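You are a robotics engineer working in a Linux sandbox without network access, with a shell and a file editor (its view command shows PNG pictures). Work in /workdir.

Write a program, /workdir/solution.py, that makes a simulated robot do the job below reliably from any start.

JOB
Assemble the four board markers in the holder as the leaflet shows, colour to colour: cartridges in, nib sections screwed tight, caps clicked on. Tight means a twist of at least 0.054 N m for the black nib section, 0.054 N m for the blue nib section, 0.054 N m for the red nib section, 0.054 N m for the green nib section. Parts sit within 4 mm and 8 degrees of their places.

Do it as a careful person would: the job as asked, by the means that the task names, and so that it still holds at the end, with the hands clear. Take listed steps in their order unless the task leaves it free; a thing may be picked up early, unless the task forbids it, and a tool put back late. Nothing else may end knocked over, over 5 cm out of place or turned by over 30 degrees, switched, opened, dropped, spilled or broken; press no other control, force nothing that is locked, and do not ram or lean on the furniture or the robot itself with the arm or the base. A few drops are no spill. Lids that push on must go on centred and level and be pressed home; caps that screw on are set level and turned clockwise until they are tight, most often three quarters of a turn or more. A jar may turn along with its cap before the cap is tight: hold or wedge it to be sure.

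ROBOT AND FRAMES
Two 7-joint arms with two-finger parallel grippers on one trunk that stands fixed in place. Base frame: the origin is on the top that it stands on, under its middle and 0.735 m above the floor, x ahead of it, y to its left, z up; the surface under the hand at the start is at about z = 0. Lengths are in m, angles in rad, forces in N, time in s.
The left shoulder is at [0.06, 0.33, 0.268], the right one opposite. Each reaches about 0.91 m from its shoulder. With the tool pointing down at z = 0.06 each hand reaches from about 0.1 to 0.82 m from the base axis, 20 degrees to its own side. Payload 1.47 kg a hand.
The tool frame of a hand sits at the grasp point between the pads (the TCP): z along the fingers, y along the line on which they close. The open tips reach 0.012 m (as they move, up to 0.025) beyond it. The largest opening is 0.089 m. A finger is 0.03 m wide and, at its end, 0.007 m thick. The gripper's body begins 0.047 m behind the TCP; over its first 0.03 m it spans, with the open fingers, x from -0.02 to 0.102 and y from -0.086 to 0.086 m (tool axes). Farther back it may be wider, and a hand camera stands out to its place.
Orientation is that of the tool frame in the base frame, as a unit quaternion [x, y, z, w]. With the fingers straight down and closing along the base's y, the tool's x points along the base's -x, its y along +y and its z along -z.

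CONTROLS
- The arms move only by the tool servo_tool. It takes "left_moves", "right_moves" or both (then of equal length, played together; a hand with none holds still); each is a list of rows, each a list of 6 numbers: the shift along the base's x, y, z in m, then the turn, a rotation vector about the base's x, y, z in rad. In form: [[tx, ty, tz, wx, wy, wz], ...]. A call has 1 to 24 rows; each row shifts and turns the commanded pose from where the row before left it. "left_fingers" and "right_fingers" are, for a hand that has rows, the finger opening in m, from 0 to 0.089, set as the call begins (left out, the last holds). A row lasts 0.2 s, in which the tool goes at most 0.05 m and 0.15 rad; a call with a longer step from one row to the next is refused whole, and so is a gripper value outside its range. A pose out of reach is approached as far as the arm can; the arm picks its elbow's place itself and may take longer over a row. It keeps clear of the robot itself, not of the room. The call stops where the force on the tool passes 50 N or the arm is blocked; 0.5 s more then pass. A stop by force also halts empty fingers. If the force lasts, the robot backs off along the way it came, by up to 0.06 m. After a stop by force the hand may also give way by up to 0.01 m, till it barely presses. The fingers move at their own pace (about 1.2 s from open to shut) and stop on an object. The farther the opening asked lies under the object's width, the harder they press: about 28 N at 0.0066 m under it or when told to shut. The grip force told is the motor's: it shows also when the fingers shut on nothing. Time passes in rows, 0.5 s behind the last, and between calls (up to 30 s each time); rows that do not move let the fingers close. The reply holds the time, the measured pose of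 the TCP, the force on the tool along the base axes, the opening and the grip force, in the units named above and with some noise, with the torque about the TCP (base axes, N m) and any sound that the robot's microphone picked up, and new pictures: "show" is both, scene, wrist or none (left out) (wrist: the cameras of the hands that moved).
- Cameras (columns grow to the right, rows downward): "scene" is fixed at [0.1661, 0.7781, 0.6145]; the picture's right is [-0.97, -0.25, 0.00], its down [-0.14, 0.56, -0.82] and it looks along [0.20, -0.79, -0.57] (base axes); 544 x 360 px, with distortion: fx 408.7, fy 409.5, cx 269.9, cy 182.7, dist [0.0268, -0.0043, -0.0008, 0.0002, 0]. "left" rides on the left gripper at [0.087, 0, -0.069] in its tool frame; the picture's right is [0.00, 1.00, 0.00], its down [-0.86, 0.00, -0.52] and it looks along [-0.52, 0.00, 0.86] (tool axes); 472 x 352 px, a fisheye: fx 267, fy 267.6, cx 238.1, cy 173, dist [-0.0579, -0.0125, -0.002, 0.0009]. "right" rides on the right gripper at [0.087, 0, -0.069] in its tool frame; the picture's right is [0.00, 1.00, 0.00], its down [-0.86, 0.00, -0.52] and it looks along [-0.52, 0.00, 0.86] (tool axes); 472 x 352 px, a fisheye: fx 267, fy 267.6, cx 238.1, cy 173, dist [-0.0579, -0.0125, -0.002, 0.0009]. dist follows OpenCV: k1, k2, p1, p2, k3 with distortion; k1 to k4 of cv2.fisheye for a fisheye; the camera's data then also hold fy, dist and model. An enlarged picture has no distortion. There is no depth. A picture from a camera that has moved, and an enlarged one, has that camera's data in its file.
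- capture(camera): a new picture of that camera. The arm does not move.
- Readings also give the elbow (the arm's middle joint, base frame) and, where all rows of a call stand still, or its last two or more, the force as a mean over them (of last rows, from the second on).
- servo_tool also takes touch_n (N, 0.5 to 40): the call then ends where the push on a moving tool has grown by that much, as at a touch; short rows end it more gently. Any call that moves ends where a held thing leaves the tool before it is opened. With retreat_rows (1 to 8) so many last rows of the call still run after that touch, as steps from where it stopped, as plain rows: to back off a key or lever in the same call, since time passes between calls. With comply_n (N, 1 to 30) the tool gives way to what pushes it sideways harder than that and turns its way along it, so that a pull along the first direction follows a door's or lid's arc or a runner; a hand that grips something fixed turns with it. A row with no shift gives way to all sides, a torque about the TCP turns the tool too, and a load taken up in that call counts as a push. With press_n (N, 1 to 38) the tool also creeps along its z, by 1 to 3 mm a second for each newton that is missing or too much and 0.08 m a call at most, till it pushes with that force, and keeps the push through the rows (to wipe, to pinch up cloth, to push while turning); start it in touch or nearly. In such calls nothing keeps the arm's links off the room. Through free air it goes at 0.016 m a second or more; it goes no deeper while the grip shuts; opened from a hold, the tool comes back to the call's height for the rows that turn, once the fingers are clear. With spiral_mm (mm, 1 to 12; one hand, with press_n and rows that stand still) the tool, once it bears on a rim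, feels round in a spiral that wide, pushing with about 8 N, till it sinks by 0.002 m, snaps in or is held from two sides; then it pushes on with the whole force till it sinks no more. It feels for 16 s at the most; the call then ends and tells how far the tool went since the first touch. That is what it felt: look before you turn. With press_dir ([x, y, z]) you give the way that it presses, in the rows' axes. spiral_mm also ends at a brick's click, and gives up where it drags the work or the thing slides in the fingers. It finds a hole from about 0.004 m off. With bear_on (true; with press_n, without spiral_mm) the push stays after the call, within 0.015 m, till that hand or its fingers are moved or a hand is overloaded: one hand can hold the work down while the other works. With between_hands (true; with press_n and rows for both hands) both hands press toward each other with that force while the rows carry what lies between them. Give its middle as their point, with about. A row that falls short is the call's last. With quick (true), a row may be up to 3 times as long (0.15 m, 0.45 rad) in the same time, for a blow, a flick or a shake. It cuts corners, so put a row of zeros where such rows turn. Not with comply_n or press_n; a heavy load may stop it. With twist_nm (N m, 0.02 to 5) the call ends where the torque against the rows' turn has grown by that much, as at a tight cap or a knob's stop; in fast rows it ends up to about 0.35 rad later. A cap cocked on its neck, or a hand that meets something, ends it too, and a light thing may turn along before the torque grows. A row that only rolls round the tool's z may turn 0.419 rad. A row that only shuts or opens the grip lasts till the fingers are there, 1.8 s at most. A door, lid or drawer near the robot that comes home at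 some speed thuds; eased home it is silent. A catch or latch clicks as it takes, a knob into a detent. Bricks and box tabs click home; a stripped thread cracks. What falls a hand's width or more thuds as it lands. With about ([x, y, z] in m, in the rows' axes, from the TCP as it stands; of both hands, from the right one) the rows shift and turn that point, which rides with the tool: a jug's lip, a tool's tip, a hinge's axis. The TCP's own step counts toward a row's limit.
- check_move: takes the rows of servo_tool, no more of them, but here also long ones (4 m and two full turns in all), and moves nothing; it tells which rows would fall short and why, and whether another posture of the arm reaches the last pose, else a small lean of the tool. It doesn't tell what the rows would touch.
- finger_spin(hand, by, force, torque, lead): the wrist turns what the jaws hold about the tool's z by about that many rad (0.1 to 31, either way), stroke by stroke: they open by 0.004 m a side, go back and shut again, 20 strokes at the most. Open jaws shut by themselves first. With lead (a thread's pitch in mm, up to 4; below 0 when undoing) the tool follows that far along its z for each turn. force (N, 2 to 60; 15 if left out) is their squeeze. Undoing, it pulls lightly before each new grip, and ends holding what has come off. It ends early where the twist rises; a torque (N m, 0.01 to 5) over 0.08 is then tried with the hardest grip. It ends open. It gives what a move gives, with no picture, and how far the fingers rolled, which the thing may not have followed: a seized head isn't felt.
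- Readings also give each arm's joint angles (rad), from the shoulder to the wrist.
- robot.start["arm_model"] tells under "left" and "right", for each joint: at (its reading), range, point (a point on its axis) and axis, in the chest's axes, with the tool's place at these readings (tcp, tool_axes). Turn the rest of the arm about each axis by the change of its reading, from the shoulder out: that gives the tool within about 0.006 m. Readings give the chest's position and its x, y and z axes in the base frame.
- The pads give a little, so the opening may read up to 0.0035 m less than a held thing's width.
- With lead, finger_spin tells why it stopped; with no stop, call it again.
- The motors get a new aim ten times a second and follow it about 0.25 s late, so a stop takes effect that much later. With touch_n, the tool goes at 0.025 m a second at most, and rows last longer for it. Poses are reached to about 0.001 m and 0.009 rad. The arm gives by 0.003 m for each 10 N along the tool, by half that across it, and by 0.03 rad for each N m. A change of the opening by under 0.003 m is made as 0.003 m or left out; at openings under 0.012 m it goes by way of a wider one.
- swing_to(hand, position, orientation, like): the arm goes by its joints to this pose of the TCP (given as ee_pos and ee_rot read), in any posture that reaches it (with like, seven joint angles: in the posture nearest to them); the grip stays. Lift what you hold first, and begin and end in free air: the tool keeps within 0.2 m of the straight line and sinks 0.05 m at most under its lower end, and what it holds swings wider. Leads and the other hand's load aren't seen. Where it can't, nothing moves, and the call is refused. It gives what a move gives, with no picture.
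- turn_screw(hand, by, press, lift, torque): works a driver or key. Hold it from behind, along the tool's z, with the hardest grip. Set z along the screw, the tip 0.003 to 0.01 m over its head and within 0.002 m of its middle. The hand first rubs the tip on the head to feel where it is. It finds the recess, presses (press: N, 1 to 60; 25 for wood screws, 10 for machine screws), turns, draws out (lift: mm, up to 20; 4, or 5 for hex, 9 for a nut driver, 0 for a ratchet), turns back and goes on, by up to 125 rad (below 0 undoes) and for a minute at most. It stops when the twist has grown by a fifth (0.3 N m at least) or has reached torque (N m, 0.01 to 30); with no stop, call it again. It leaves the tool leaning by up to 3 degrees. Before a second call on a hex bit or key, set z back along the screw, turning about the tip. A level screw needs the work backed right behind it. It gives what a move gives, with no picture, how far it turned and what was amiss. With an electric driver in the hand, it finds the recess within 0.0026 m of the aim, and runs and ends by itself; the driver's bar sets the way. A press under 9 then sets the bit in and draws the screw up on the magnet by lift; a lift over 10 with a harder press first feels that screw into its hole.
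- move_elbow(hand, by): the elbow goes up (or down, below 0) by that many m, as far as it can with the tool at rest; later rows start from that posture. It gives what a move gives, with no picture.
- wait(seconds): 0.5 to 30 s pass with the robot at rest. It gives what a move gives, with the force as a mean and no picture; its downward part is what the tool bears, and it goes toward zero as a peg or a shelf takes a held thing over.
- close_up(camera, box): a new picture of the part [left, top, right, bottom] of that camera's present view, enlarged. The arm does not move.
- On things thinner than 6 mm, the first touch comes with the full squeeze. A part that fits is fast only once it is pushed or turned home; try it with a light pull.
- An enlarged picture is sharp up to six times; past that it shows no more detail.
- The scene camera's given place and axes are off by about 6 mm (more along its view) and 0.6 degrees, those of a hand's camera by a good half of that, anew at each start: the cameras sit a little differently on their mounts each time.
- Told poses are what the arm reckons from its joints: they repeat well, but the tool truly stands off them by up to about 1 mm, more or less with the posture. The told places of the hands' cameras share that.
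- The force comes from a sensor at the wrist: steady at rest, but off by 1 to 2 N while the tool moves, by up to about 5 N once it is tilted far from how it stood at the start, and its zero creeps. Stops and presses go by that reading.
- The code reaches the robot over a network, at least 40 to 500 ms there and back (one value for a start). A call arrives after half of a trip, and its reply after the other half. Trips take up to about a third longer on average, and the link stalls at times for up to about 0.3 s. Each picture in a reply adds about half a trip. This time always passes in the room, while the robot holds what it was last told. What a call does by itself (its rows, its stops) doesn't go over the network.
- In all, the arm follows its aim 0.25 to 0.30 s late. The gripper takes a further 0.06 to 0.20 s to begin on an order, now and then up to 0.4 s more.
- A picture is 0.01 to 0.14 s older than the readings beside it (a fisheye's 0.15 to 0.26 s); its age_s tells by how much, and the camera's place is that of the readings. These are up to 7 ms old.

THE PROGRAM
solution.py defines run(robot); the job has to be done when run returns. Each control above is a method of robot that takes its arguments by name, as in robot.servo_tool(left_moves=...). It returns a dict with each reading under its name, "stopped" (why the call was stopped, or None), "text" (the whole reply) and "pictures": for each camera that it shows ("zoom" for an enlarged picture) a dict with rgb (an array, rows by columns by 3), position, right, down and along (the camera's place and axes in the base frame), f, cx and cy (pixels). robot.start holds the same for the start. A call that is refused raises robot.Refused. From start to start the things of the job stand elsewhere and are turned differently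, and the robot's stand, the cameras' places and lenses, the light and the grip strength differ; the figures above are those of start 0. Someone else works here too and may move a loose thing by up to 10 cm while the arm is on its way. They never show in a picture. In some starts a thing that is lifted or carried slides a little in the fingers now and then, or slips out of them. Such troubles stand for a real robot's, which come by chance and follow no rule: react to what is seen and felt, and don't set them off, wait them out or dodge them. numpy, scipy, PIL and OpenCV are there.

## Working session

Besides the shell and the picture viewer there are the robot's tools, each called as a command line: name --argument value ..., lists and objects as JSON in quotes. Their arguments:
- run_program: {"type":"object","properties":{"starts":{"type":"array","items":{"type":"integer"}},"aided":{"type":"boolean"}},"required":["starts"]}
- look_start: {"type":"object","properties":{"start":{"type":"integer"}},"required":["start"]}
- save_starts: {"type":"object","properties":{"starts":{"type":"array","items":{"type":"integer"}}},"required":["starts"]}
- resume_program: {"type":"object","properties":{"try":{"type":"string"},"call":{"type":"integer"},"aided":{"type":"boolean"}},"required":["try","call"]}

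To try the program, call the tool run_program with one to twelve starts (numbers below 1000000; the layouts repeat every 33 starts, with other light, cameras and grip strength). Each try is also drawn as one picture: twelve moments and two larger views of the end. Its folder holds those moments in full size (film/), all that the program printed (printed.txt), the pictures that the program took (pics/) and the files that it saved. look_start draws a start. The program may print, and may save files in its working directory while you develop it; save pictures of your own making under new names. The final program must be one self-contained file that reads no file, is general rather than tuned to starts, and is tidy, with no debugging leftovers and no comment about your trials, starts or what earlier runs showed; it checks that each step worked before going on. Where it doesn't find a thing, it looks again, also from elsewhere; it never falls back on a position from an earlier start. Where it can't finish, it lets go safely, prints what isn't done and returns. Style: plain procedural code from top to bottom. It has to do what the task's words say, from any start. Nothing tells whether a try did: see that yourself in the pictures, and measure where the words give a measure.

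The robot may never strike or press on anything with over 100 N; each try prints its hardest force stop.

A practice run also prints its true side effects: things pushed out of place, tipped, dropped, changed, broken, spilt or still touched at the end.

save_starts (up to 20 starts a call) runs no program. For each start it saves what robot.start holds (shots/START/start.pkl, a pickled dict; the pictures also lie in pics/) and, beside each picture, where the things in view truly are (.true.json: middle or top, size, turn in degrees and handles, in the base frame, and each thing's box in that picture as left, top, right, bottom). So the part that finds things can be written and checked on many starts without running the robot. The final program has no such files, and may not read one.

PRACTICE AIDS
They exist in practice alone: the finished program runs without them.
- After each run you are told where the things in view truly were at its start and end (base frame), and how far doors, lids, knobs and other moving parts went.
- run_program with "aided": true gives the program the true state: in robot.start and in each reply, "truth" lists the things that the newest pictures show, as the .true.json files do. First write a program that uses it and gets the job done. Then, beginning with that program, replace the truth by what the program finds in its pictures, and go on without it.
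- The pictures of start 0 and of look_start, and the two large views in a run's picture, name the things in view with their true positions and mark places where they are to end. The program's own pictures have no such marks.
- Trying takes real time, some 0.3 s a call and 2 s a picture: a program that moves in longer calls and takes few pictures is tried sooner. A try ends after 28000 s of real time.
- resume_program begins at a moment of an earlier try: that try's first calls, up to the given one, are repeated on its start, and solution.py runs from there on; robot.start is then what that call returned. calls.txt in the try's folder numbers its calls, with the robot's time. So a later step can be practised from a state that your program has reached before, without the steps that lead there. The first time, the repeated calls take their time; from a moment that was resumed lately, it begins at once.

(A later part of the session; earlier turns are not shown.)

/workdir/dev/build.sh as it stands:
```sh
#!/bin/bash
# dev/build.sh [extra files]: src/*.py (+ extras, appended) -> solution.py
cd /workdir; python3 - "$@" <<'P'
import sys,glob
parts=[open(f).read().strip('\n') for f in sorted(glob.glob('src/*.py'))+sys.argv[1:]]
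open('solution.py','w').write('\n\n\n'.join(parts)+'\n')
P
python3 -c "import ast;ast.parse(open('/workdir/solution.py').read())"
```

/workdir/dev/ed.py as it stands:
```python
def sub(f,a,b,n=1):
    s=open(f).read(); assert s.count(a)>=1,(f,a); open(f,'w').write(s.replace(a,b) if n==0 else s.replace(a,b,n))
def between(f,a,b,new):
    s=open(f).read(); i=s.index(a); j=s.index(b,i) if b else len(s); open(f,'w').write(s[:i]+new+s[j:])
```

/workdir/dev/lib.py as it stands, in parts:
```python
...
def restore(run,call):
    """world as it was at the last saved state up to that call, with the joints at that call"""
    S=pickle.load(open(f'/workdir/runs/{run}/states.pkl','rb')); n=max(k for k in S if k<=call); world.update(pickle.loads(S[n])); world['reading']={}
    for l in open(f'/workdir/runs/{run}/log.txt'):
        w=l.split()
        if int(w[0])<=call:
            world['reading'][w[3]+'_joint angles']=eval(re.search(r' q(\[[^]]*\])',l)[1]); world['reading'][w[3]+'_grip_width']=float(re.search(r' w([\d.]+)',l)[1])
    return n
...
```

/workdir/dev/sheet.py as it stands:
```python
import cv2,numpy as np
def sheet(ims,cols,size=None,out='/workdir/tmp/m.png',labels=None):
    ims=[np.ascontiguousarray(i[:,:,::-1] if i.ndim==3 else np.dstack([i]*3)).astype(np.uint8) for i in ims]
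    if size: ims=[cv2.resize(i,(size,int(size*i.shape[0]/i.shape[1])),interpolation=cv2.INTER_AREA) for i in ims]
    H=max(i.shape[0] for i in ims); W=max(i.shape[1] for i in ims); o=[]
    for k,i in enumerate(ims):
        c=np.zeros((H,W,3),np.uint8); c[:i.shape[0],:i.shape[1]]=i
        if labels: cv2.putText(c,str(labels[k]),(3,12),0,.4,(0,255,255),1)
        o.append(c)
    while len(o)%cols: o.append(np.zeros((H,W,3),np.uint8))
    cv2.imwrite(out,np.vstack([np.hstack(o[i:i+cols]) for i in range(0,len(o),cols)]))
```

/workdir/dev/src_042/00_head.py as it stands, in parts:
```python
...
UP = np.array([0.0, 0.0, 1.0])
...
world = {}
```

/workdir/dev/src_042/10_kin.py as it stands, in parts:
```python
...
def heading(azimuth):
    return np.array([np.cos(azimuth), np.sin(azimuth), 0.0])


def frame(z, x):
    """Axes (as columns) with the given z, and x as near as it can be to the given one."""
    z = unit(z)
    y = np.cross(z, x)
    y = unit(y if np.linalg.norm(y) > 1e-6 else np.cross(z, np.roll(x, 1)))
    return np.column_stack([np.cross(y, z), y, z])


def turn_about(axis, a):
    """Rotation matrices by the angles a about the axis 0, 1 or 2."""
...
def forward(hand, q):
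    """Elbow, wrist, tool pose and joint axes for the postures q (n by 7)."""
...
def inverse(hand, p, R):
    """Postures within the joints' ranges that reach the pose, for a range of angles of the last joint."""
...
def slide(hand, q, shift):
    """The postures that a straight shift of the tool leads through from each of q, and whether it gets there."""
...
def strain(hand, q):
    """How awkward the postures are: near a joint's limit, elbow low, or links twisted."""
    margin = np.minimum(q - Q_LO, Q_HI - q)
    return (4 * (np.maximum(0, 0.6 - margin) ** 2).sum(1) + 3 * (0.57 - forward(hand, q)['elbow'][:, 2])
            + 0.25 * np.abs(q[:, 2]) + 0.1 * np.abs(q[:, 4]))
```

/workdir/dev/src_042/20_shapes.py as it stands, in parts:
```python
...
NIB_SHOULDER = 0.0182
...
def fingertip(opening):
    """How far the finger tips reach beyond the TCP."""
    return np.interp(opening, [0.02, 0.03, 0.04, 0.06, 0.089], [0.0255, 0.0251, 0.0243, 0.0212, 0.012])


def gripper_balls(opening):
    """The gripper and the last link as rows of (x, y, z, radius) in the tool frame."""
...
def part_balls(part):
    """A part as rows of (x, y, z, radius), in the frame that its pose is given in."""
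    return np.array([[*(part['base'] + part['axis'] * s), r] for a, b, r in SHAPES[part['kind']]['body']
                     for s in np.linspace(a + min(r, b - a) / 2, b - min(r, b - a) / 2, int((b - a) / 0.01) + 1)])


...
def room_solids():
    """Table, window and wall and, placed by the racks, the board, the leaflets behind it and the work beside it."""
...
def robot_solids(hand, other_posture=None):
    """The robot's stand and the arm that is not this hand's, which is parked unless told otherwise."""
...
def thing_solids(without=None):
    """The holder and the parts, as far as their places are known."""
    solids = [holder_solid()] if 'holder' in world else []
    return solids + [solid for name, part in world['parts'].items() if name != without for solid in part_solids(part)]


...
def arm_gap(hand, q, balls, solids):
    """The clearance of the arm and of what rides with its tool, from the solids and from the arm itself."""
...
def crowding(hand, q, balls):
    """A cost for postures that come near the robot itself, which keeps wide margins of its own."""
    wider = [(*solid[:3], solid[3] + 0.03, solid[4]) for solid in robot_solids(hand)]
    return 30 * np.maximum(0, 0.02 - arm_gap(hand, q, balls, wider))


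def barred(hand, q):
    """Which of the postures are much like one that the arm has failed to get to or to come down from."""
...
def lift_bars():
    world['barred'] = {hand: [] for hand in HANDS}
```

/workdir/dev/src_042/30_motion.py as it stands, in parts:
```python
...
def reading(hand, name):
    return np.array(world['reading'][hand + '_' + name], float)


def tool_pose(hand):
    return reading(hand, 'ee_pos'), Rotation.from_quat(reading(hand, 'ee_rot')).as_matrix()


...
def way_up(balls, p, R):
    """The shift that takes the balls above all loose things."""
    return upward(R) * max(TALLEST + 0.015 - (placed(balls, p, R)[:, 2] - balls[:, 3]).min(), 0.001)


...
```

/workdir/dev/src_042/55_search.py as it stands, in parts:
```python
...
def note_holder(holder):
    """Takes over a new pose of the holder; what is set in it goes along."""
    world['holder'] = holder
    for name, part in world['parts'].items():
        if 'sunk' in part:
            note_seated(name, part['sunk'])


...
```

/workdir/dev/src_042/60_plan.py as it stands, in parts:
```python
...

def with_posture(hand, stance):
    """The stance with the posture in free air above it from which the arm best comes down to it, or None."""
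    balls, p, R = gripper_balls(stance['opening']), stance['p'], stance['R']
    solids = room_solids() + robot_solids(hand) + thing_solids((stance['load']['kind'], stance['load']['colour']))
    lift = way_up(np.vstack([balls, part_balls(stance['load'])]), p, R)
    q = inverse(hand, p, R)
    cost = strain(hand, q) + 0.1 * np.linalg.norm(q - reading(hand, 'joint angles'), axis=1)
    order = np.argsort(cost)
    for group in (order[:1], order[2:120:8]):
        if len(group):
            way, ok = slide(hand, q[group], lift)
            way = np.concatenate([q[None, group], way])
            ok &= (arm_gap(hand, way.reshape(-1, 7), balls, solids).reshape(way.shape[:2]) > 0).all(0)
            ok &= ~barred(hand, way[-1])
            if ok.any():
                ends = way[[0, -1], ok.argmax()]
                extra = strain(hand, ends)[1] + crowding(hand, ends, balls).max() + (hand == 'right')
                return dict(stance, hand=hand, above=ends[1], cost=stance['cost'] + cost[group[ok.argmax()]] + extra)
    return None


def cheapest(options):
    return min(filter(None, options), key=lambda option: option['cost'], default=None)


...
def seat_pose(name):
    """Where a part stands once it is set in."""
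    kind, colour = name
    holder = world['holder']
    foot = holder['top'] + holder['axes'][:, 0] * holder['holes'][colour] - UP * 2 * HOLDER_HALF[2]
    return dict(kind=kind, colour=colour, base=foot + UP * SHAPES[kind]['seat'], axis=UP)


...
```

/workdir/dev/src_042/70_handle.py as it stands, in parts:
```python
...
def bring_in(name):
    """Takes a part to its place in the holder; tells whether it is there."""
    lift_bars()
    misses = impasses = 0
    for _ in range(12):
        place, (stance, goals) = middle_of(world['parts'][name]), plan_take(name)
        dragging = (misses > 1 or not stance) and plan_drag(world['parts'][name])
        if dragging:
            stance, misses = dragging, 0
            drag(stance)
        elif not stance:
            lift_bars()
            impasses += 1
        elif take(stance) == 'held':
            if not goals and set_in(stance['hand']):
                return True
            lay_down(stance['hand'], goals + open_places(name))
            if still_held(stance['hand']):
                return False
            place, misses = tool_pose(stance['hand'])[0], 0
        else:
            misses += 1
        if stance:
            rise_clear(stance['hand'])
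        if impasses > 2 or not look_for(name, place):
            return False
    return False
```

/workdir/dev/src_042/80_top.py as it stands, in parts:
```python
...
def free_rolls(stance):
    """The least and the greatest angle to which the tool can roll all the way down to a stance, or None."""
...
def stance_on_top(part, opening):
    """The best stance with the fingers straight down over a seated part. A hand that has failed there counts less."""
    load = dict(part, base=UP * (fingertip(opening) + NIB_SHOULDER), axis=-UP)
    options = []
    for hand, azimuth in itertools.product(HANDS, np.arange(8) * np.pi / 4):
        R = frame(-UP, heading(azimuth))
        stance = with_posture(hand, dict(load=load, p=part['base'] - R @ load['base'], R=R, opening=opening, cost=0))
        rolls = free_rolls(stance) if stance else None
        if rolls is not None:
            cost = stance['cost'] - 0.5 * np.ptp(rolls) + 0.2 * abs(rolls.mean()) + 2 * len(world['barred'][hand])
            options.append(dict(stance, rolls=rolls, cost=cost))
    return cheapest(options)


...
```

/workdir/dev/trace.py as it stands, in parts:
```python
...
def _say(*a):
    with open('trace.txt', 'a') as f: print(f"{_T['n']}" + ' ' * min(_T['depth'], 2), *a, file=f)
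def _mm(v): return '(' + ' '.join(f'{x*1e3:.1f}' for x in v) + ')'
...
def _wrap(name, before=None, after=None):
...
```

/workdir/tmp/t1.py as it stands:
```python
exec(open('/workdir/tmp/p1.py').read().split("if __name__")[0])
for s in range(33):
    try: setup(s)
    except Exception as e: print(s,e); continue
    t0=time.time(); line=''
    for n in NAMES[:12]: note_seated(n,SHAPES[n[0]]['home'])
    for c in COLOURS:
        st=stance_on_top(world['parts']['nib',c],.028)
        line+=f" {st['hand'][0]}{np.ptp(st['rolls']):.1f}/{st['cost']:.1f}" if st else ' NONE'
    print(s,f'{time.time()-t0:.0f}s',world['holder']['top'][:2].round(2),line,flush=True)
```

```bash
cd /workdir && export OMP_NUM_THREADS=1 OPENBLAS_NUM_THREADS=1 && sed -n '/== barrel blue/,/== barrel red/p' runs/042_start35/trace.txt | cut -c1-150; cat > tmp/t2.py <<'E'
exec(open('/workdir/dev/lib.py').read())
restore('042_start63',1287); world['held']=dict(left=None,right=None); lift_bars()
for dx in (3,0,-3,-6,-10):
  for n in (('nib','black'),('cap','black')):
    part=dict(seat_pose(n)); part['base']=part['base']+[dx/1e3,0,0]
    load = dict(part, base=UP * (fingertip(.028) + NIB_SHOULDER), axis=-UP); line=''
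    for az in np.arange(8)*np.pi/4:
        R=frame(-UP,heading(az)); st=with_posture('left',dict(load=load,p=part['base']-R@load['base'],R=R,opening=.028,cost=0))
        if not st: line+='   -  '; continue
        w=slide('left',st['above'][None],st['p']-forward('left',st['above'])['p'][0])[0][:,0]
        g=arm_gap('left',w,gripper_balls(.028),room_solids()+robot_solids('left')).min(); r=free_rolls(st)
        line+=f" {g*1e3:.0f}/{'x' if r is None else round(np.ptp(r),1)}"
    print(dx,n[0],line)
E
python3 tmp/t2.py
```

```text
217 == barrel blue
217  take left b-15 open+16 roll0.0 grip2.8 cost9.0
223   see 0.24 moved (0.6 1.4 0.0) err(0.2 1.0 -0.5) tilt0
223   COME_DOWN gone
223  TAKE gone
224  LOOK_FOR barrel blue
245   confirm blue barrel True 0.57->0.65 (487.1 315.3 54.5) up1.0 err(0.1 0.3 -0.5) tilt0
245  take left b-15 open+16 roll0.0 grip2.8 cost9.0
251   see 0.63 moved (-0.2 -0.7 0.0) err(-0.0 -0.4 -0.5) tilt0
265  in hand 0.66/0.49 nom (-0.8 -0.0 -0.0) turn 0.001 true-nom(tool)(0.5 0.7 0.2) tilt0
265  target holder 0.69 (0.1 0.0 0.0)
268     ! servo it sank and be went [-0.0007, 0.0004, -0.022]
268  lower_in (-0.0 0.5 -0.1)
272  stands 0.60 err(-0.2 0.5 -0.2) tilt0
272 == barrel red
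3 nib  30/x 30/2.2   -   30/2.2   -   30/2.2   -   30/2.2
3 cap  7/x 7/x 7/x 7/x   -   7/x 7/x 7/x
0 nib  30/x 30/2.1 30/2.2 30/2.2   -   30/2.2 30/2.2 30/2.2
0 cap  6/x 6/x 6/x 6/x   -   6/x 6/x 6/x
-3 nib  30/x 30/2.1   -   29/2.1   -   30/2.2   -   30/2.1
-3 cap  5/x 5/x 5/x 5/x   -   5/x 5/x 5/x
-6 nib  30/x   -     -     -     -     -     -     -  
-6 cap  4/x 4/x 4/x 4/x   -   29/2.1 4/x 4/x
-10 nib  30/x   -     -     -     -     -     -     -  
-10 cap  3/x 3/x   -   23/x   -   25/2.1   -   3/x
```

```bash
cd /workdir && export OMP_NUM_THREADS=1 OPENBLAS_NUM_THREADS=1 && python3 - <<'E'
exec(open('/workdir/dev/ed.py').read())
between('src/60_plan.py',"    order = np.argsort(cost)\n","def cheapest",'''    order, options = np.argsort(cost), []
    for group in (order[:1], order[2:120:8]):
        if len(group):
            way, ok = slide(hand, q[group], lift)
            way = np.concatenate([q[None, group], way])
            ok &= (arm_gap(hand, way.reshape(-1, 7), balls, solids).reshape(way.shape[:2]) > 0).all(0)
            ok &= ~barred(hand, way[-1])
            crowded = np.maximum(crowding(hand, way[0], balls), crowding(hand, way[-1], balls))
            costs = stance['cost'] + cost[group] + strain(hand, way[-1]) + crowded + (hand == 'right')
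            options += [dict(stance, hand=hand, above=way[-1, i], cost=costs[i]) for i in np.flatnonzero(ok)]
            if (ok & (crowded < 0.1)).any():
                break
    return cheapest(options)


''')
E
python3 tmp/t2.py; cat >> tmp/t2.py <<'E'
part=dict(seat_pose(('cap','black'))); R=frame(-UP,heading(0)); p=part['base']-R@load['base']
q=inverse('left',p,R); c=strain('left',q); o=np.argsort(c)[:120:6]; b=gripper_balls(.028)
for i in o: print(q[i].round(2),round(c[i],2),(arm_gap('left',q[i],b,[])*1e3).round(),(arm_gap('left',q[i],b,robot_solids('left'))*1e3).round(),crowding('left',q[i],b).round(2))
E
python3 tmp/t2.py | tail -20
```

```text
3 nib  30/x 30/2.2   -   30/2.2   -   30/2.2   -   30/2.2
3 cap  7/x 7/x 7/x 7/x   -   7/x 7/x 7/x
0 nib  30/x 30/2.1 30/2.2 30/2.2   -   30/2.2 30/2.2 30/2.2
0 cap  6/x 6/x 6/x 6/x   -   6/x 6/x 6/x
-3 nib  30/x 30/2.1   -   29/2.1   -   30/2.2   -   30/2.1
-3 cap  5/x 5/x 5/x 5/x   -   5/x 5/x 5/x
-6 nib  30/x   -     -     -     -     -     -     -  
-6 cap  4/x 4/x 4/x 4/x   -   4/x 4/x 4/x
-10 nib  30/x   -     -     -     -     -     -     -  
-10 cap  3/x 3/x   -   3/x   -   11/x   -   3/x
-10 cap  3/x 3/x   -   3/x   -   11/x   -   3/x
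[ 1.13 -0.64 -0.75  2.67  2.65 -1.03 -2.38] 1.41 [30.] [30.] [0.17]
[-0.   -1.16  0.01  3.02  0.01  1.28 -0.  ] 1.49 [30.] [6.] [1.32]
[-0.16 -1.17  0.17  3.02  0.17  1.29 -0.14] 1.55 [30.] [7.] [1.3]
[ 1.34 -0.79 -0.84  2.69  2.52 -1.13 -2.17] 1.61 [30.] [30.] [0.17]
[-1.33 -0.81  0.85  2.7  -2.5  -1.14  2.17] 1.66 [30.] [30.] [0.17]
[ 1.4  -0.85 -0.86  2.7   2.48 -1.17 -2.1 ] 1.77 [30.] [30.] [0.17]
[ 2.01  0.66 -2.38  2.67 -2.63 -1.04  2.38] 1.83 [30.] [30.] [0.17]
[ 2.08  0.61 -2.42  2.66 -2.68 -1.02  2.45] 1.9 [30.] [30.] [0.17]
[ 1.81  0.81 -2.3   2.7  -2.5  -1.14  2.17] 2.03 [30.] [30.] [0.17]
[-2.17  0.56  2.48  2.65  2.74 -0.99 -2.52] 2.09 [30.] [30.] [0.17]
[-2.41  1.38  2.51  2.97 -0.62  1.52  0.63] 2.27 [30.] [17.] [1.]
[-1.68  0.91  2.26  2.71  2.44 -1.21 -2.03] 2.32 [30.] [30.] [0.17]
[ 1.07 -1.65 -0.8   2.93 -0.83  1.8   0.91] 2.39 [30.] [27.] [0.68]
[-2.58  1.28  2.63  2.99 -0.5   1.42  0.49] 2.54 [30.] [12.] [1.13]
[ 1.15 -1.74 -0.82  2.92 -0.86  1.89  0.98] 2.7 [30.] [30.] [0.57]
[-1.16 -1.77  0.83  2.91  0.88  1.92 -0.98] 2.83 [30.] [-70.] [3.6]
[ 2.74  1.23 -2.74  3.    0.38  1.36 -0.35] 3.13 [30.] [10.] [1.21]
[ 1.89  1.86 -2.31  2.9   0.91  2.01 -1.05] 3.59 [30.] [-59.] [3.28]
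[-2.9   1.18  2.92  3.01 -0.21  1.3   0.21] 4.33 [30.] [7.] [1.29]
```

```bash
cd /workdir && export OMP_NUM_THREADS=1 OPENBLAS_NUM_THREADS=1 && python3 - <<'E'
exec(open('/workdir/dev/ed.py').read())
f='src/60_plan.py'
sub(f,'def with_posture(hand, stance):','def with_posture(hand, stance, stride=8):')
sub(f,'order[2:120:8]','order[2:120:stride]')
sub('src/80_top.py',"opening=opening, cost=0))","opening=opening, cost=0), 1)")
sub('tmp/t2.py',"opening=.028,cost=0))","opening=.028,cost=0),1)")
E
python3 tmp/t2.py | head -10; python3 tmp/t1.py | awk '{printf "%s | ", $0} NR%2==0 {print ""}' | tr -d '[]' | cut -c1-170
```

```text
3 nib  30/x 30/2.2   -   30/2.2   -   30/2.2   -   30/2.2
3 cap  7/x 7/x 7/x 7/x   -   7/x 7/x 7/x
0 nib  30/x 30/2.1 30/2.2 30/2.2   -   30/2.2 30/2.2 30/2.2
0 cap  6/x 6/x 6/x 6/x   -   6/x 6/x 6/x
-3 nib  30/x 30/2.1   -   29/2.1   -   30/2.2   -   30/2.1
-3 cap  5/x 5/x 5/x 5/x   -   5/x 5/x 5/x
-6 nib  30/x   -     -     -     -     -     -     -  
-6 cap  4/x 4/x 4/x 4/x   -   4/x 4/x 4/x
-10 nib  30/x   -     -     -     -     -     -     -  
-10 cap  3/x 3/x   -   3/x   -   3/x   -   3/x
0 1s  0.35 -0.04  l4.0/-1.7 l4.1/-1.8 l4.1/-1.5 l4.0/-1.4 | 1 1s 0.37 0.08  l4.1/-1.8 l4.1/-1.9 l4.1/-1.7 l4.1/-1.6 | 
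2 3s 0.16 0.06  r1.9/0.9 l4.1/-0.7 l4.1/-1.4 l4.1/-1.7 | 3 1s  0.29 -0.01  l4.1/-1.8 l4.1/-1.8 l4.0/-1.4 l4.1/-1.7 | 
4 1s 0.41 0.11  l4.1/-1.7 l4.1/-1.9 l4.1/-1.4 l4.1/-1.7 | 5 1s 0.33 0.48  l4.1/-1.1 l4.1/-1.4 l4.1/-1.6 l4.1/-1.8 | 
6 1s 0.32 0.11  l4.1/-1.8 l4.1/-1.8 l4.1/-1.7 l4.1/-1.3 | 7 1s 0.38 0.12  l4.1/-1.7 l4.1/-1.8 l4.1/-1.8 l4.1/-1.6 | 
8 1s 0.39 0.14  l4.1/-1.8 l4.1/-1.8 l4.1/-1.8 l4.1/-1.4 | 9 2s 0.25 0.11  l4.1/-1.8 l4.1/-1.5 l4.1/-1.2 l4.1/-0.1 | 
10 1s 0.31 0.11  l4.1/-1.1 l4.1/-1.6 l4.1/-1.8 l4.1/-1.8 | 11 1s 0.37 0.13  l4.1/-1.6 l4.1/-1.8 l4.1/-1.9 l4.1/-1.7 | 
12 1s 0.38 0.07  l4.1/-1.6 l4.1/-1.7 l4.1/-1.7 l4.1/-1.8 | 13 2s  0.31 -0.12  l4.1/-1.4 l4.1/-1.2 l4.1/-1.2 l4.1/-1.7 | 
14 2s  0.22 -0.08  l2.0/-0.3 l4.1/-1.6 l4.1/-1.7 l4.1/-1.7 | 15 1s 0.35 0.08  l4.1/-1.7 l4.1/-1.8 l4.1/-1.7 l4.1/-1.6 | 
16 1s 0.41 0.16  l4.1/-1.8 l4.1/-1.7 l4.1/-1.8 l4.1/-1.7 | 17 1s 0.37 0.08  l4.1/-1.8 l4.1/-1.9 l4.1/-1.7 l4.1/-1.6 | 
18 1s 0.37 0.23  l4.1/-1.5 l4.1/-1.6 l4.1/-1.7 l4.1/-1.8 | 19 1s 0.35 0.39  l4.1/-1.6 l4.1/-1.4 l4.1/-1.3 l4.1/-1.2 | 
20 1s 0.37 0.08  l4.1/-1.8 l4.1/-1.9 l4.1/-1.7 l4.1/-1.5 | 21 1s 0.34 0.08  l4.1/-1.7 l4.1/-1.8 l4.1/-1.8 l4.1/-1.7 | 
22 1s 0.37 0.08  l4.1/-1.8 l4.1/-1.9 l4.1/-1.7 l4.1/-1.6 | 23 1s 0.33 0.13  l4.1/-1.0 l4.1/-1.6 l4.1/-1.8 l4.1/-1.7 | 
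24 1s 0.34 0.04  l4.1/-1.7 l4.0/-1.6 l4.1/-1.9 l4.1/-1.8 | 25 1s 0.4 0.3  l4.1/-1.8 l4.1/-1.8 l4.1/-1.7 l4.1/-1.7 | 
26 1s  0.35 -0.04  l4.1/-1.7 l4.1/-1.8 l4.1/-1.8 l4.1/-1.5 | 27 1s 0.35 0.25  l4.1/-1.1 l4.1/-1.3 l4.1/-1.6 l4.1/-1.7 | 
28 1s 0.33 0.26  l4.1/-1.3 l4.1/-1.2 l4.1/-1.3 l4.1/-1.5 | 29 1s 0.37 0.03  l4.1/-1.8 l4.1/-1.7 l4.1/-1.7 l4.1/-1.8 | 
30 2s 0.26 0.4   l2.2/2.8 l2.6/2.3 l4.1/0.5 l4.1/-1.0 | 31 2s  0.26 -0.02  l4.1/-1.7 l4.1/-1.7 l4.1/-1.7 l4.1/-1.8 | 
32 1s 0.32 0.1   l4.1/-1.8 l4.1/-1.8 l4.1/-1.7 l4.1/-1.6 | 
```

```bash
cd /workdir && export OMP_NUM_THREADS=1 OPENBLAS_NUM_THREADS=1 && python3 - <<'E'
exec(open('/workdir/dev/ed.py').read())
between('src/60_plan.py',"def with_posture","def cheapest",'''def postures_for(hand, stance, stride):
    """The stance with each of some postures in free air above it from which the arm can come down to it."""
    balls, p, R = gripper_balls(stance['opening']), stance['p'], stance['R']
    solids = room_solids() + robot_solids(hand) + thing_solids((stance['load']['kind'], stance['load']['colour']))
    lift = way_up(np.vstack([balls, part_balls(stance['load'])]), p, R)
    q = inverse(hand, p, R)
    cost = strain(hand, q) + 0.1 * np.linalg.norm(q - reading(hand, 'joint angles'), axis=1)
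    order, options = np.argsort(cost), []
    for group in (order[:1], order[2:120:stride]):
        if len(group):
            way, ok = slide(hand, q[group], lift)
            way = np.concatenate([q[None, group], way])
            ok &= (arm_gap(hand, way.reshape(-1, 7), balls, solids).reshape(way.shape[:2]) > 0).all(0)
            ok &= ~barred(hand, way[-1])
            crowded = np.maximum(crowding(hand, way[0], balls), crowding(hand, way[-1], balls))
            costs = stance['cost'] + cost[group] + strain(hand, way[-1]) + crowded + (hand == 'right')
            options += [dict(stance, hand=hand, above=way[-1, i], cost=costs[i]) for i in np.flatnonzero(ok)]
            if (ok & (crowded < 0.1)).any():
                break
    return options


def with_posture(hand, stance):
    return cheapest(postures_for(hand, stance, 8))


''')
between('src/80_top.py',"        stance = with_posture(hand, dict(load=load","    return cheapest(options)",'''        pose = dict(load=load, p=part['base'] - R @ load['base'], R=R, opening=opening, cost=2 * len(world['barred'][hand]))
        for stance in postures_for(hand, pose, 3):
            rolls = free_rolls(stance)
            if rolls is not None:
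                options.append(dict(stance, rolls=rolls, cost=stance['cost'] - 0.5 * np.ptp(rolls) + 0.2 * abs(rolls.mean())))
''')
sub('src/70_handle.py',"    for _ in range(12):","    for _ in range(25):")
E
cat > tmp/t2.py <<'E'
exec(open('/workdir/dev/lib.py').read())
for run,call in (('042_start63',1287),('042_start35',1287),('042_start47',1287)):
  restore(run,call); world['held']=dict(left=None,right=None); lift_bars(); top=world['holder']['top'].copy()
  for dx in (3,0,-3,-6,-10,-20):
    world['holder']['top']=top+[dx/1e3,0,0]; note_holder(world['holder']); line=''; t0=time.time()
    for n in (('nib','black'),('cap','black'),('nib','blue'),('cap','blue')):
        st=stance_on_top(seat_pose(n),.028)
        line+=f" {st['hand'][0]}{np.ptp(st['rolls']):.1f}/{st['cost']:.1f} q4={st['above'][3]:.1f} q6={st['above'][5]:.1f} |" if st else ' NONE |'
    print(run,dx,line,round(time.time()-t0))
E
python3 tmp/t2.py
```

```text
042_start63 3  l2.2/2.8 q4=2.5 q6=-1.2 | l4.0/2.0 q4=2.8 q6=1.6 | l4.1/1.6 q4=2.5 q6=-1.2 | l4.1/1.0 q4=2.8 q6=1.4 | 7
042_start63 0  l2.2/2.9 q4=2.5 q6=-1.2 | l4.0/2.2 q4=2.8 q6=1.7 | l4.1/1.8 q4=2.8 q6=1.6 | l4.1/1.1 q4=2.8 q6=1.4 | 8
042_start63 -3  l2.1/3.0 q4=2.5 q6=-1.2 | l3.9/2.4 q4=2.8 q6=1.7 | l4.1/1.9 q4=2.8 q6=1.6 | l4.1/1.3 q4=2.8 q6=1.4 | 8
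042_start63 -6  l2.1/3.1 q4=2.6 q6=-1.2 | l3.8/2.8 q4=2.8 q6=1.7 | l4.1/2.2 q4=2.8 q6=1.7 | l4.1/1.4 q4=2.8 q6=1.4 | 8
042_start63 -10  l2.0/3.3 q4=2.6 q6=-1.2 | l3.8/3.0 q4=2.8 q6=1.7 | l2.4/2.5 q4=2.5 q6=-1.2 | l4.1/1.6 q4=2.8 q6=1.5 | 8
042_start63 -20  l1.9/3.9 q4=2.6 q6=-1.2 | l1.9/4.0 q4=2.6 q6=-1.3 | l2.3/2.8 q4=2.5 q6=-1.2 | l3.9/2.3 q4=2.8 q6=1.7 | 6
042_start35 3  r1.9/0.7 q4=2.0 q6=1.1 | l4.1/0.7 q4=2.8 q6=1.3 | l4.1/-0.8 q4=2.7 q6=1.2 | l4.1/-0.9 q4=2.7 q6=1.2 | 10
042_start35 0  r1.9/0.8 q4=2.0 q6=1.1 | l4.1/0.7 q4=2.8 q6=1.3 | l4.1/-0.8 q4=2.7 q6=1.2 | l4.1/-0.9 q4=2.7 q6=1.2 | 10
042_start35 -3  r1.9/0.9 q4=2.0 q6=1.1 | l4.1/0.7 q4=2.8 q6=1.3 | l4.1/-0.8 q4=2.7 q6=1.2 | l4.1/-0.9 q4=2.7 q6=1.2 | 10
042_start35 -6  r1.7/1.1 q4=2.0 q6=1.1 | l4.1/0.8 q4=2.8 q6=1.3 | l4.1/-0.7 q4=2.7 q6=1.2 | l4.1/-0.9 q4=2.7 q6=1.2 | 10
042_start35 -10  r1.7/1.1 q4=2.0 q6=1.1 | l4.1/0.9 q4=2.8 q6=1.3 | l4.1/-0.7 q4=2.7 q6=1.2 | l4.1/-0.8 q4=2.7 q6=1.2 | 13
042_start35 -20  r1.6/1.4 q4=2.0 q6=1.1 | l4.1/1.0 q4=2.8 q6=1.3 | l4.1/-0.6 q4=2.7 q6=1.2 | l4.1/-0.8 q4=2.7 q6=1.2 | 12
042_start47 3  l2.1/-0.1 q4=2.1 q6=1.1 | l2.1/-0.1 q4=2.1 q6=1.1 | l4.1/-1.4 q4=2.1 q6=1.1 | l4.1/-1.4 q4=2.1 q6=1.1 | 7
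042_start47 0  l2.1/-0.2 q4=2.1 q6=1.1 | l2.1/-0.0 q4=2.1 q6=1.1 | l4.1/-1.4 q4=2.2 q6=1.1 | l4.0/-1.3 q4=2.1 q6=1.1 | 7
042_start47 -3  l2.0/-0.2 q4=2.2 q6=1.1 | l1.9/-0.1 q4=2.1 q6=1.1 | l4.1/-1.6 q4=2.2 q6=1.1 | l4.1/-1.6 q4=2.2 q6=1.1 | 7
042_start47 -6  l2.0/-0.3 q4=2.2 q6=1.1 | l1.9/-0.3 q4=2.2 q6=1.1 | l4.0/-1.1 q4=2.2 q6=1.1 | l4.1/-1.5 q4=2.2 q6=1.1 | 7
042_start47 -10  l1.9/-0.2 q4=2.2 q6=1.1 | l2.0/-0.5 q4=2.2 q6=1.1 | l4.0/-1.4 q4=2.2 q6=1.1 | l4.1/-1.7 q4=2.2 q6=1.1 | 7
042_start47 -20  l1.6/0.5 q4=2.2 q6=1.1 | l1.8/-0.3 q4=2.2 q6=1.1 | l4.0/-1.2 q4=2.2 q6=1.1 | l4.1/-1.4 q4=2.2 q6=1.1 | 8
```

```bash
cd /workdir && export OMP_NUM_THREADS=1 OPENBLAS_NUM_THREADS=1 && cat > tmp/s1.py <<'E'
import glob,re
tot=0
for d in sorted(glob.glob('/workdir/runs/0[34][0-9]_start*')):
    if not re.search(r'/(035|038|040|041|042|04[3-9])_',d): continue
    try: L=open(d+'/log.txt').read().split('\n'); T=open(d+'/trace.txt').read().split('\n')
    except: continue
    tot+=1; W={}
    for i,l in enumerate(L):
        w=l.split()
        if len(w)<5: continue
        g=float(re.search(r' w([\d.]+)',l)[1]); h=w[3]
        if h in W and W[h]>0.008 and g<W[h]-0.004 and '_fingers' not in l and 'press_n' not in l:
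            step=[t for t in T if '==' in t and int(t.split()[0])<=int(w[0])][-1:]
            nxt=[re.sub(' +',' ',t)[:75] for t in T if 'confirm' in t and int(t.split()[0])>int(w[0])][:1]
            print(d.split('/')[-1],w[0],step and step[0].split('== ')[1],w[2],re.search(r'-> (\([^)]*\))',l)[1],W[h],g,'thud' in ''.join(L[i-1:i+3]),nxt)
        W[h]=g if not(h in W and g<W[h]-0.004 and '_fingers' not in l) else 0
print(tot)
E
python3 tmp/s1.py; cat dev/drops.py | head -40
```

```text
035_start7 1096 cap black swing_to (268.1 177.9 227.9) 0.0212 0.0 True ['1121 confirm black cap True 0.80->0.84 (282.0 308.6 20.2) err(-0.0 -0.4 1.2']
038_start14 421 cartridge green swing_to (349.4 -69.9 276.5) 0.0116 0.0 True ['443 confirm green cartridge True 0.52->0.59 (347.6 -11.9 14.0) err(0.6 0.1 ']
038_start2 408 cartridge red servo_tool (486.6 66.3 217.3) 0.0115 0.0 False ['431 confirm red cartridge True 0.64->0.63 (422.5 91.3 15.3) err(-1.5 0.3 1.']
038_start20 1184 cap black servo_tool (359.0 -111.8 157.9) 0.0213 0.0 False ['1207 confirm black cap True 0.80->0.83 (402.2 -86.3 20.1) err(0.2 0.7 1.1) ']
038_start21 1485 cap blue swing_to (247.7 58.1 229.2) 0.0173 0.0 True ['1504 confirm blue cap True 0.92->0.93 (234.2 32.8 20.6) err(0.2 0.8 1.6) ti']
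040_start13 1256 cap blue swing_to (371.2 26.1 288.3) 0.0213 0.0 True ['1278 confirm blue cap True 0.90->0.90 (383.6 -66.5 20.3) err(-0.4 -0.5 1.3)']
040_start13 1346 cap blue swing_to (366.9 32.7 241.2) 0.0207 0.0 True ['1369 confirm blue cap True 0.94->0.95 (249.5 63.6 19.5) err(-0.5 0.6 0.5) t']
040_start16 1186 cap red servo_tool (297.2 255.1 188.0) 0.0213 0.0 False ['1215 confirm red cap True 0.91->0.90 (270.8 245.5 28.2) err(-0.2 -0.5 1.2) ']
60
def _strip(vs): return [{k: v for k, v in w.items() if k not in COLOURS + ('light', 'pale', 'r', 'g', 'b')} for w in vs]
def assemble(steps):
    rng = np.random.default_rng(int(abs(world['robot'].start['right_ee_pos'][0]) * 1e4))
    for hand in HANDS:
        servo(hand, UP * max(0.001, 0.34 - tool_pose(hand)[0][2]), step=0.04)
    if not (calibrate('right') and calibrate('left') and take_stock()): return
    first = [('barrel', c) for c in rng.permutation(COLOURS)[:2].tolist()]
    for n in first: fit_in(n)
    out = []
    for name in [n for n in steps if n not in first and n != ('cap', 'green')]:
        world['barred'] = {h: [] for h in HANDS}
        part = world['parts'][name]; was = middle_of(part)
        takes = ways_to_take(part, True) or ways_to_take(part, False)
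        if not takes or take(takes[0]) != 'held':
            takes and rise_clear(takes[0]['hand']); continue
        hand = takes[0]['hand']; seat = seat_pose(name)
        st = best_stance(hand, world['held'][hand], seat)
        if st:
            share = rng.choice([0, rng.uniform(), rng.uniform(.6, 1)], p=[.25, .35, .4])
            if share > .5: go_to(hand, st['above']); servo(hand, (1 - share) * (was - seat['base']) * [1, 1, 0])
            else: servo(hand, share * (seat['base'] - was) * [1, 1, 0] + [.004, .004, 0])
        place = tool_pose(hand)[0]
        set_fingers(hand, 0.05); world['held'][hand] = None
        command('wait', seconds=3)
        far = look_round(np.r_[place[:2], 0.02], 0.42, 0.17)
        t = _T['truth'].get(name[1] + ' ' + _TN[name[0]])
        if not t: t = {x['name']: x for x in world['robot'].capture(camera='scene')['truth']}.get(name[1] + ' ' + _TN[name[0]])
        _say('DROP', name, _mm(place), t and (t['centre'], t['tilt']))
        if not t or t['centre'][2] < 0: continue
        c = np.array(t['centre'])
        if np.linalg.norm((c - place)[:2]) > .13: far = look_round(np.r_[c[:2] + rng.uniform(-.07, .07, 2), 0.02], 0.42, 0.17)
        near = look_round(c + rng.uniform(-.01, .01, 3), 0.34, 0.09)
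        t = _T['truth'].get(name[1] + ' ' + _TN[name[0]], t)
        out.append(dict(name=name, place=place, truth=t, far=_strip(far), near=_strip(near), state=pickle.dumps(_state())))
        pickle.dump(out, open('drops.pkl', 'wb'))
        fits = [refit(dict(kind=name[0], colour=name[1], axis=a, base=np.array(t['centre']) - a * length_of(name[0]) / 2), near, .003)
                for a in ([heading(z) * np.sin(np.radians(t['tilt'])) + UP * np.cos(np.radians(t['tilt'])) for z in np.arange(12) * np.pi / 6])]
        world['parts'][name] = out[-1]['fit'] = max(fits, key=lambda f: f['match'])
        pickle.dump(out, open('drops.pkl', 'wb'))
```

```bash
cd /workdir && cat > dev/stress.py <<'E'
# ---- practice only: injected drops and wrong beliefs about the holder
_S = dict(rng=None, count=None)
def _rng():
    if _S['rng'] is None: _S['rng'] = np.random.default_rng(int(world['robot'].start['pictures']['left']['rgb'].sum()))
    return _S['rng']
_take0 = take
def take(stance):
    r = _take0(stance)
    _S['count'] = int(_rng().integers(0, 7)) if r == 'held' and _rng().uniform() < 0.27 else None
    return r
_command0 = command
def command(name, **a):
    hand = a.get('hand')
    if name == 'swing_to' and world['held'][hand] and _S['count'] is not None:
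        _S['count'] -= 1
        if _S['count'] < 0:
            _S['count'] = None; _say('INJECT DROP', _mm(tool_pose(hand)[0]))
            for w in (0.04, 0.0): _command0('servo_tool', **{hand + '_moves': [[0.] * 6], hand + '_fingers': w})
    return _command0(name, **a)
def _shove(*a):
    if _rng().uniform() < 0.06:
        h = world['holder']; d = heading(_rng().uniform(0, 6.3)) * _rng().uniform(0.005, 0.1); t = _rng().uniform(-.3, .3)
        _say('INJECT HOLDER', _mm(d), round(t, 2)); note_holder(dict(h, top=h['top'] + d, axes=turn_about(2, t) @ h['axes']))
for _n in ('set_in', 'screw_tight', 'click_on'): _wrap(_n, before=_shove)
E
dev/build.sh dev/trace.py dev/stress.py
```

```text
(no output)
```

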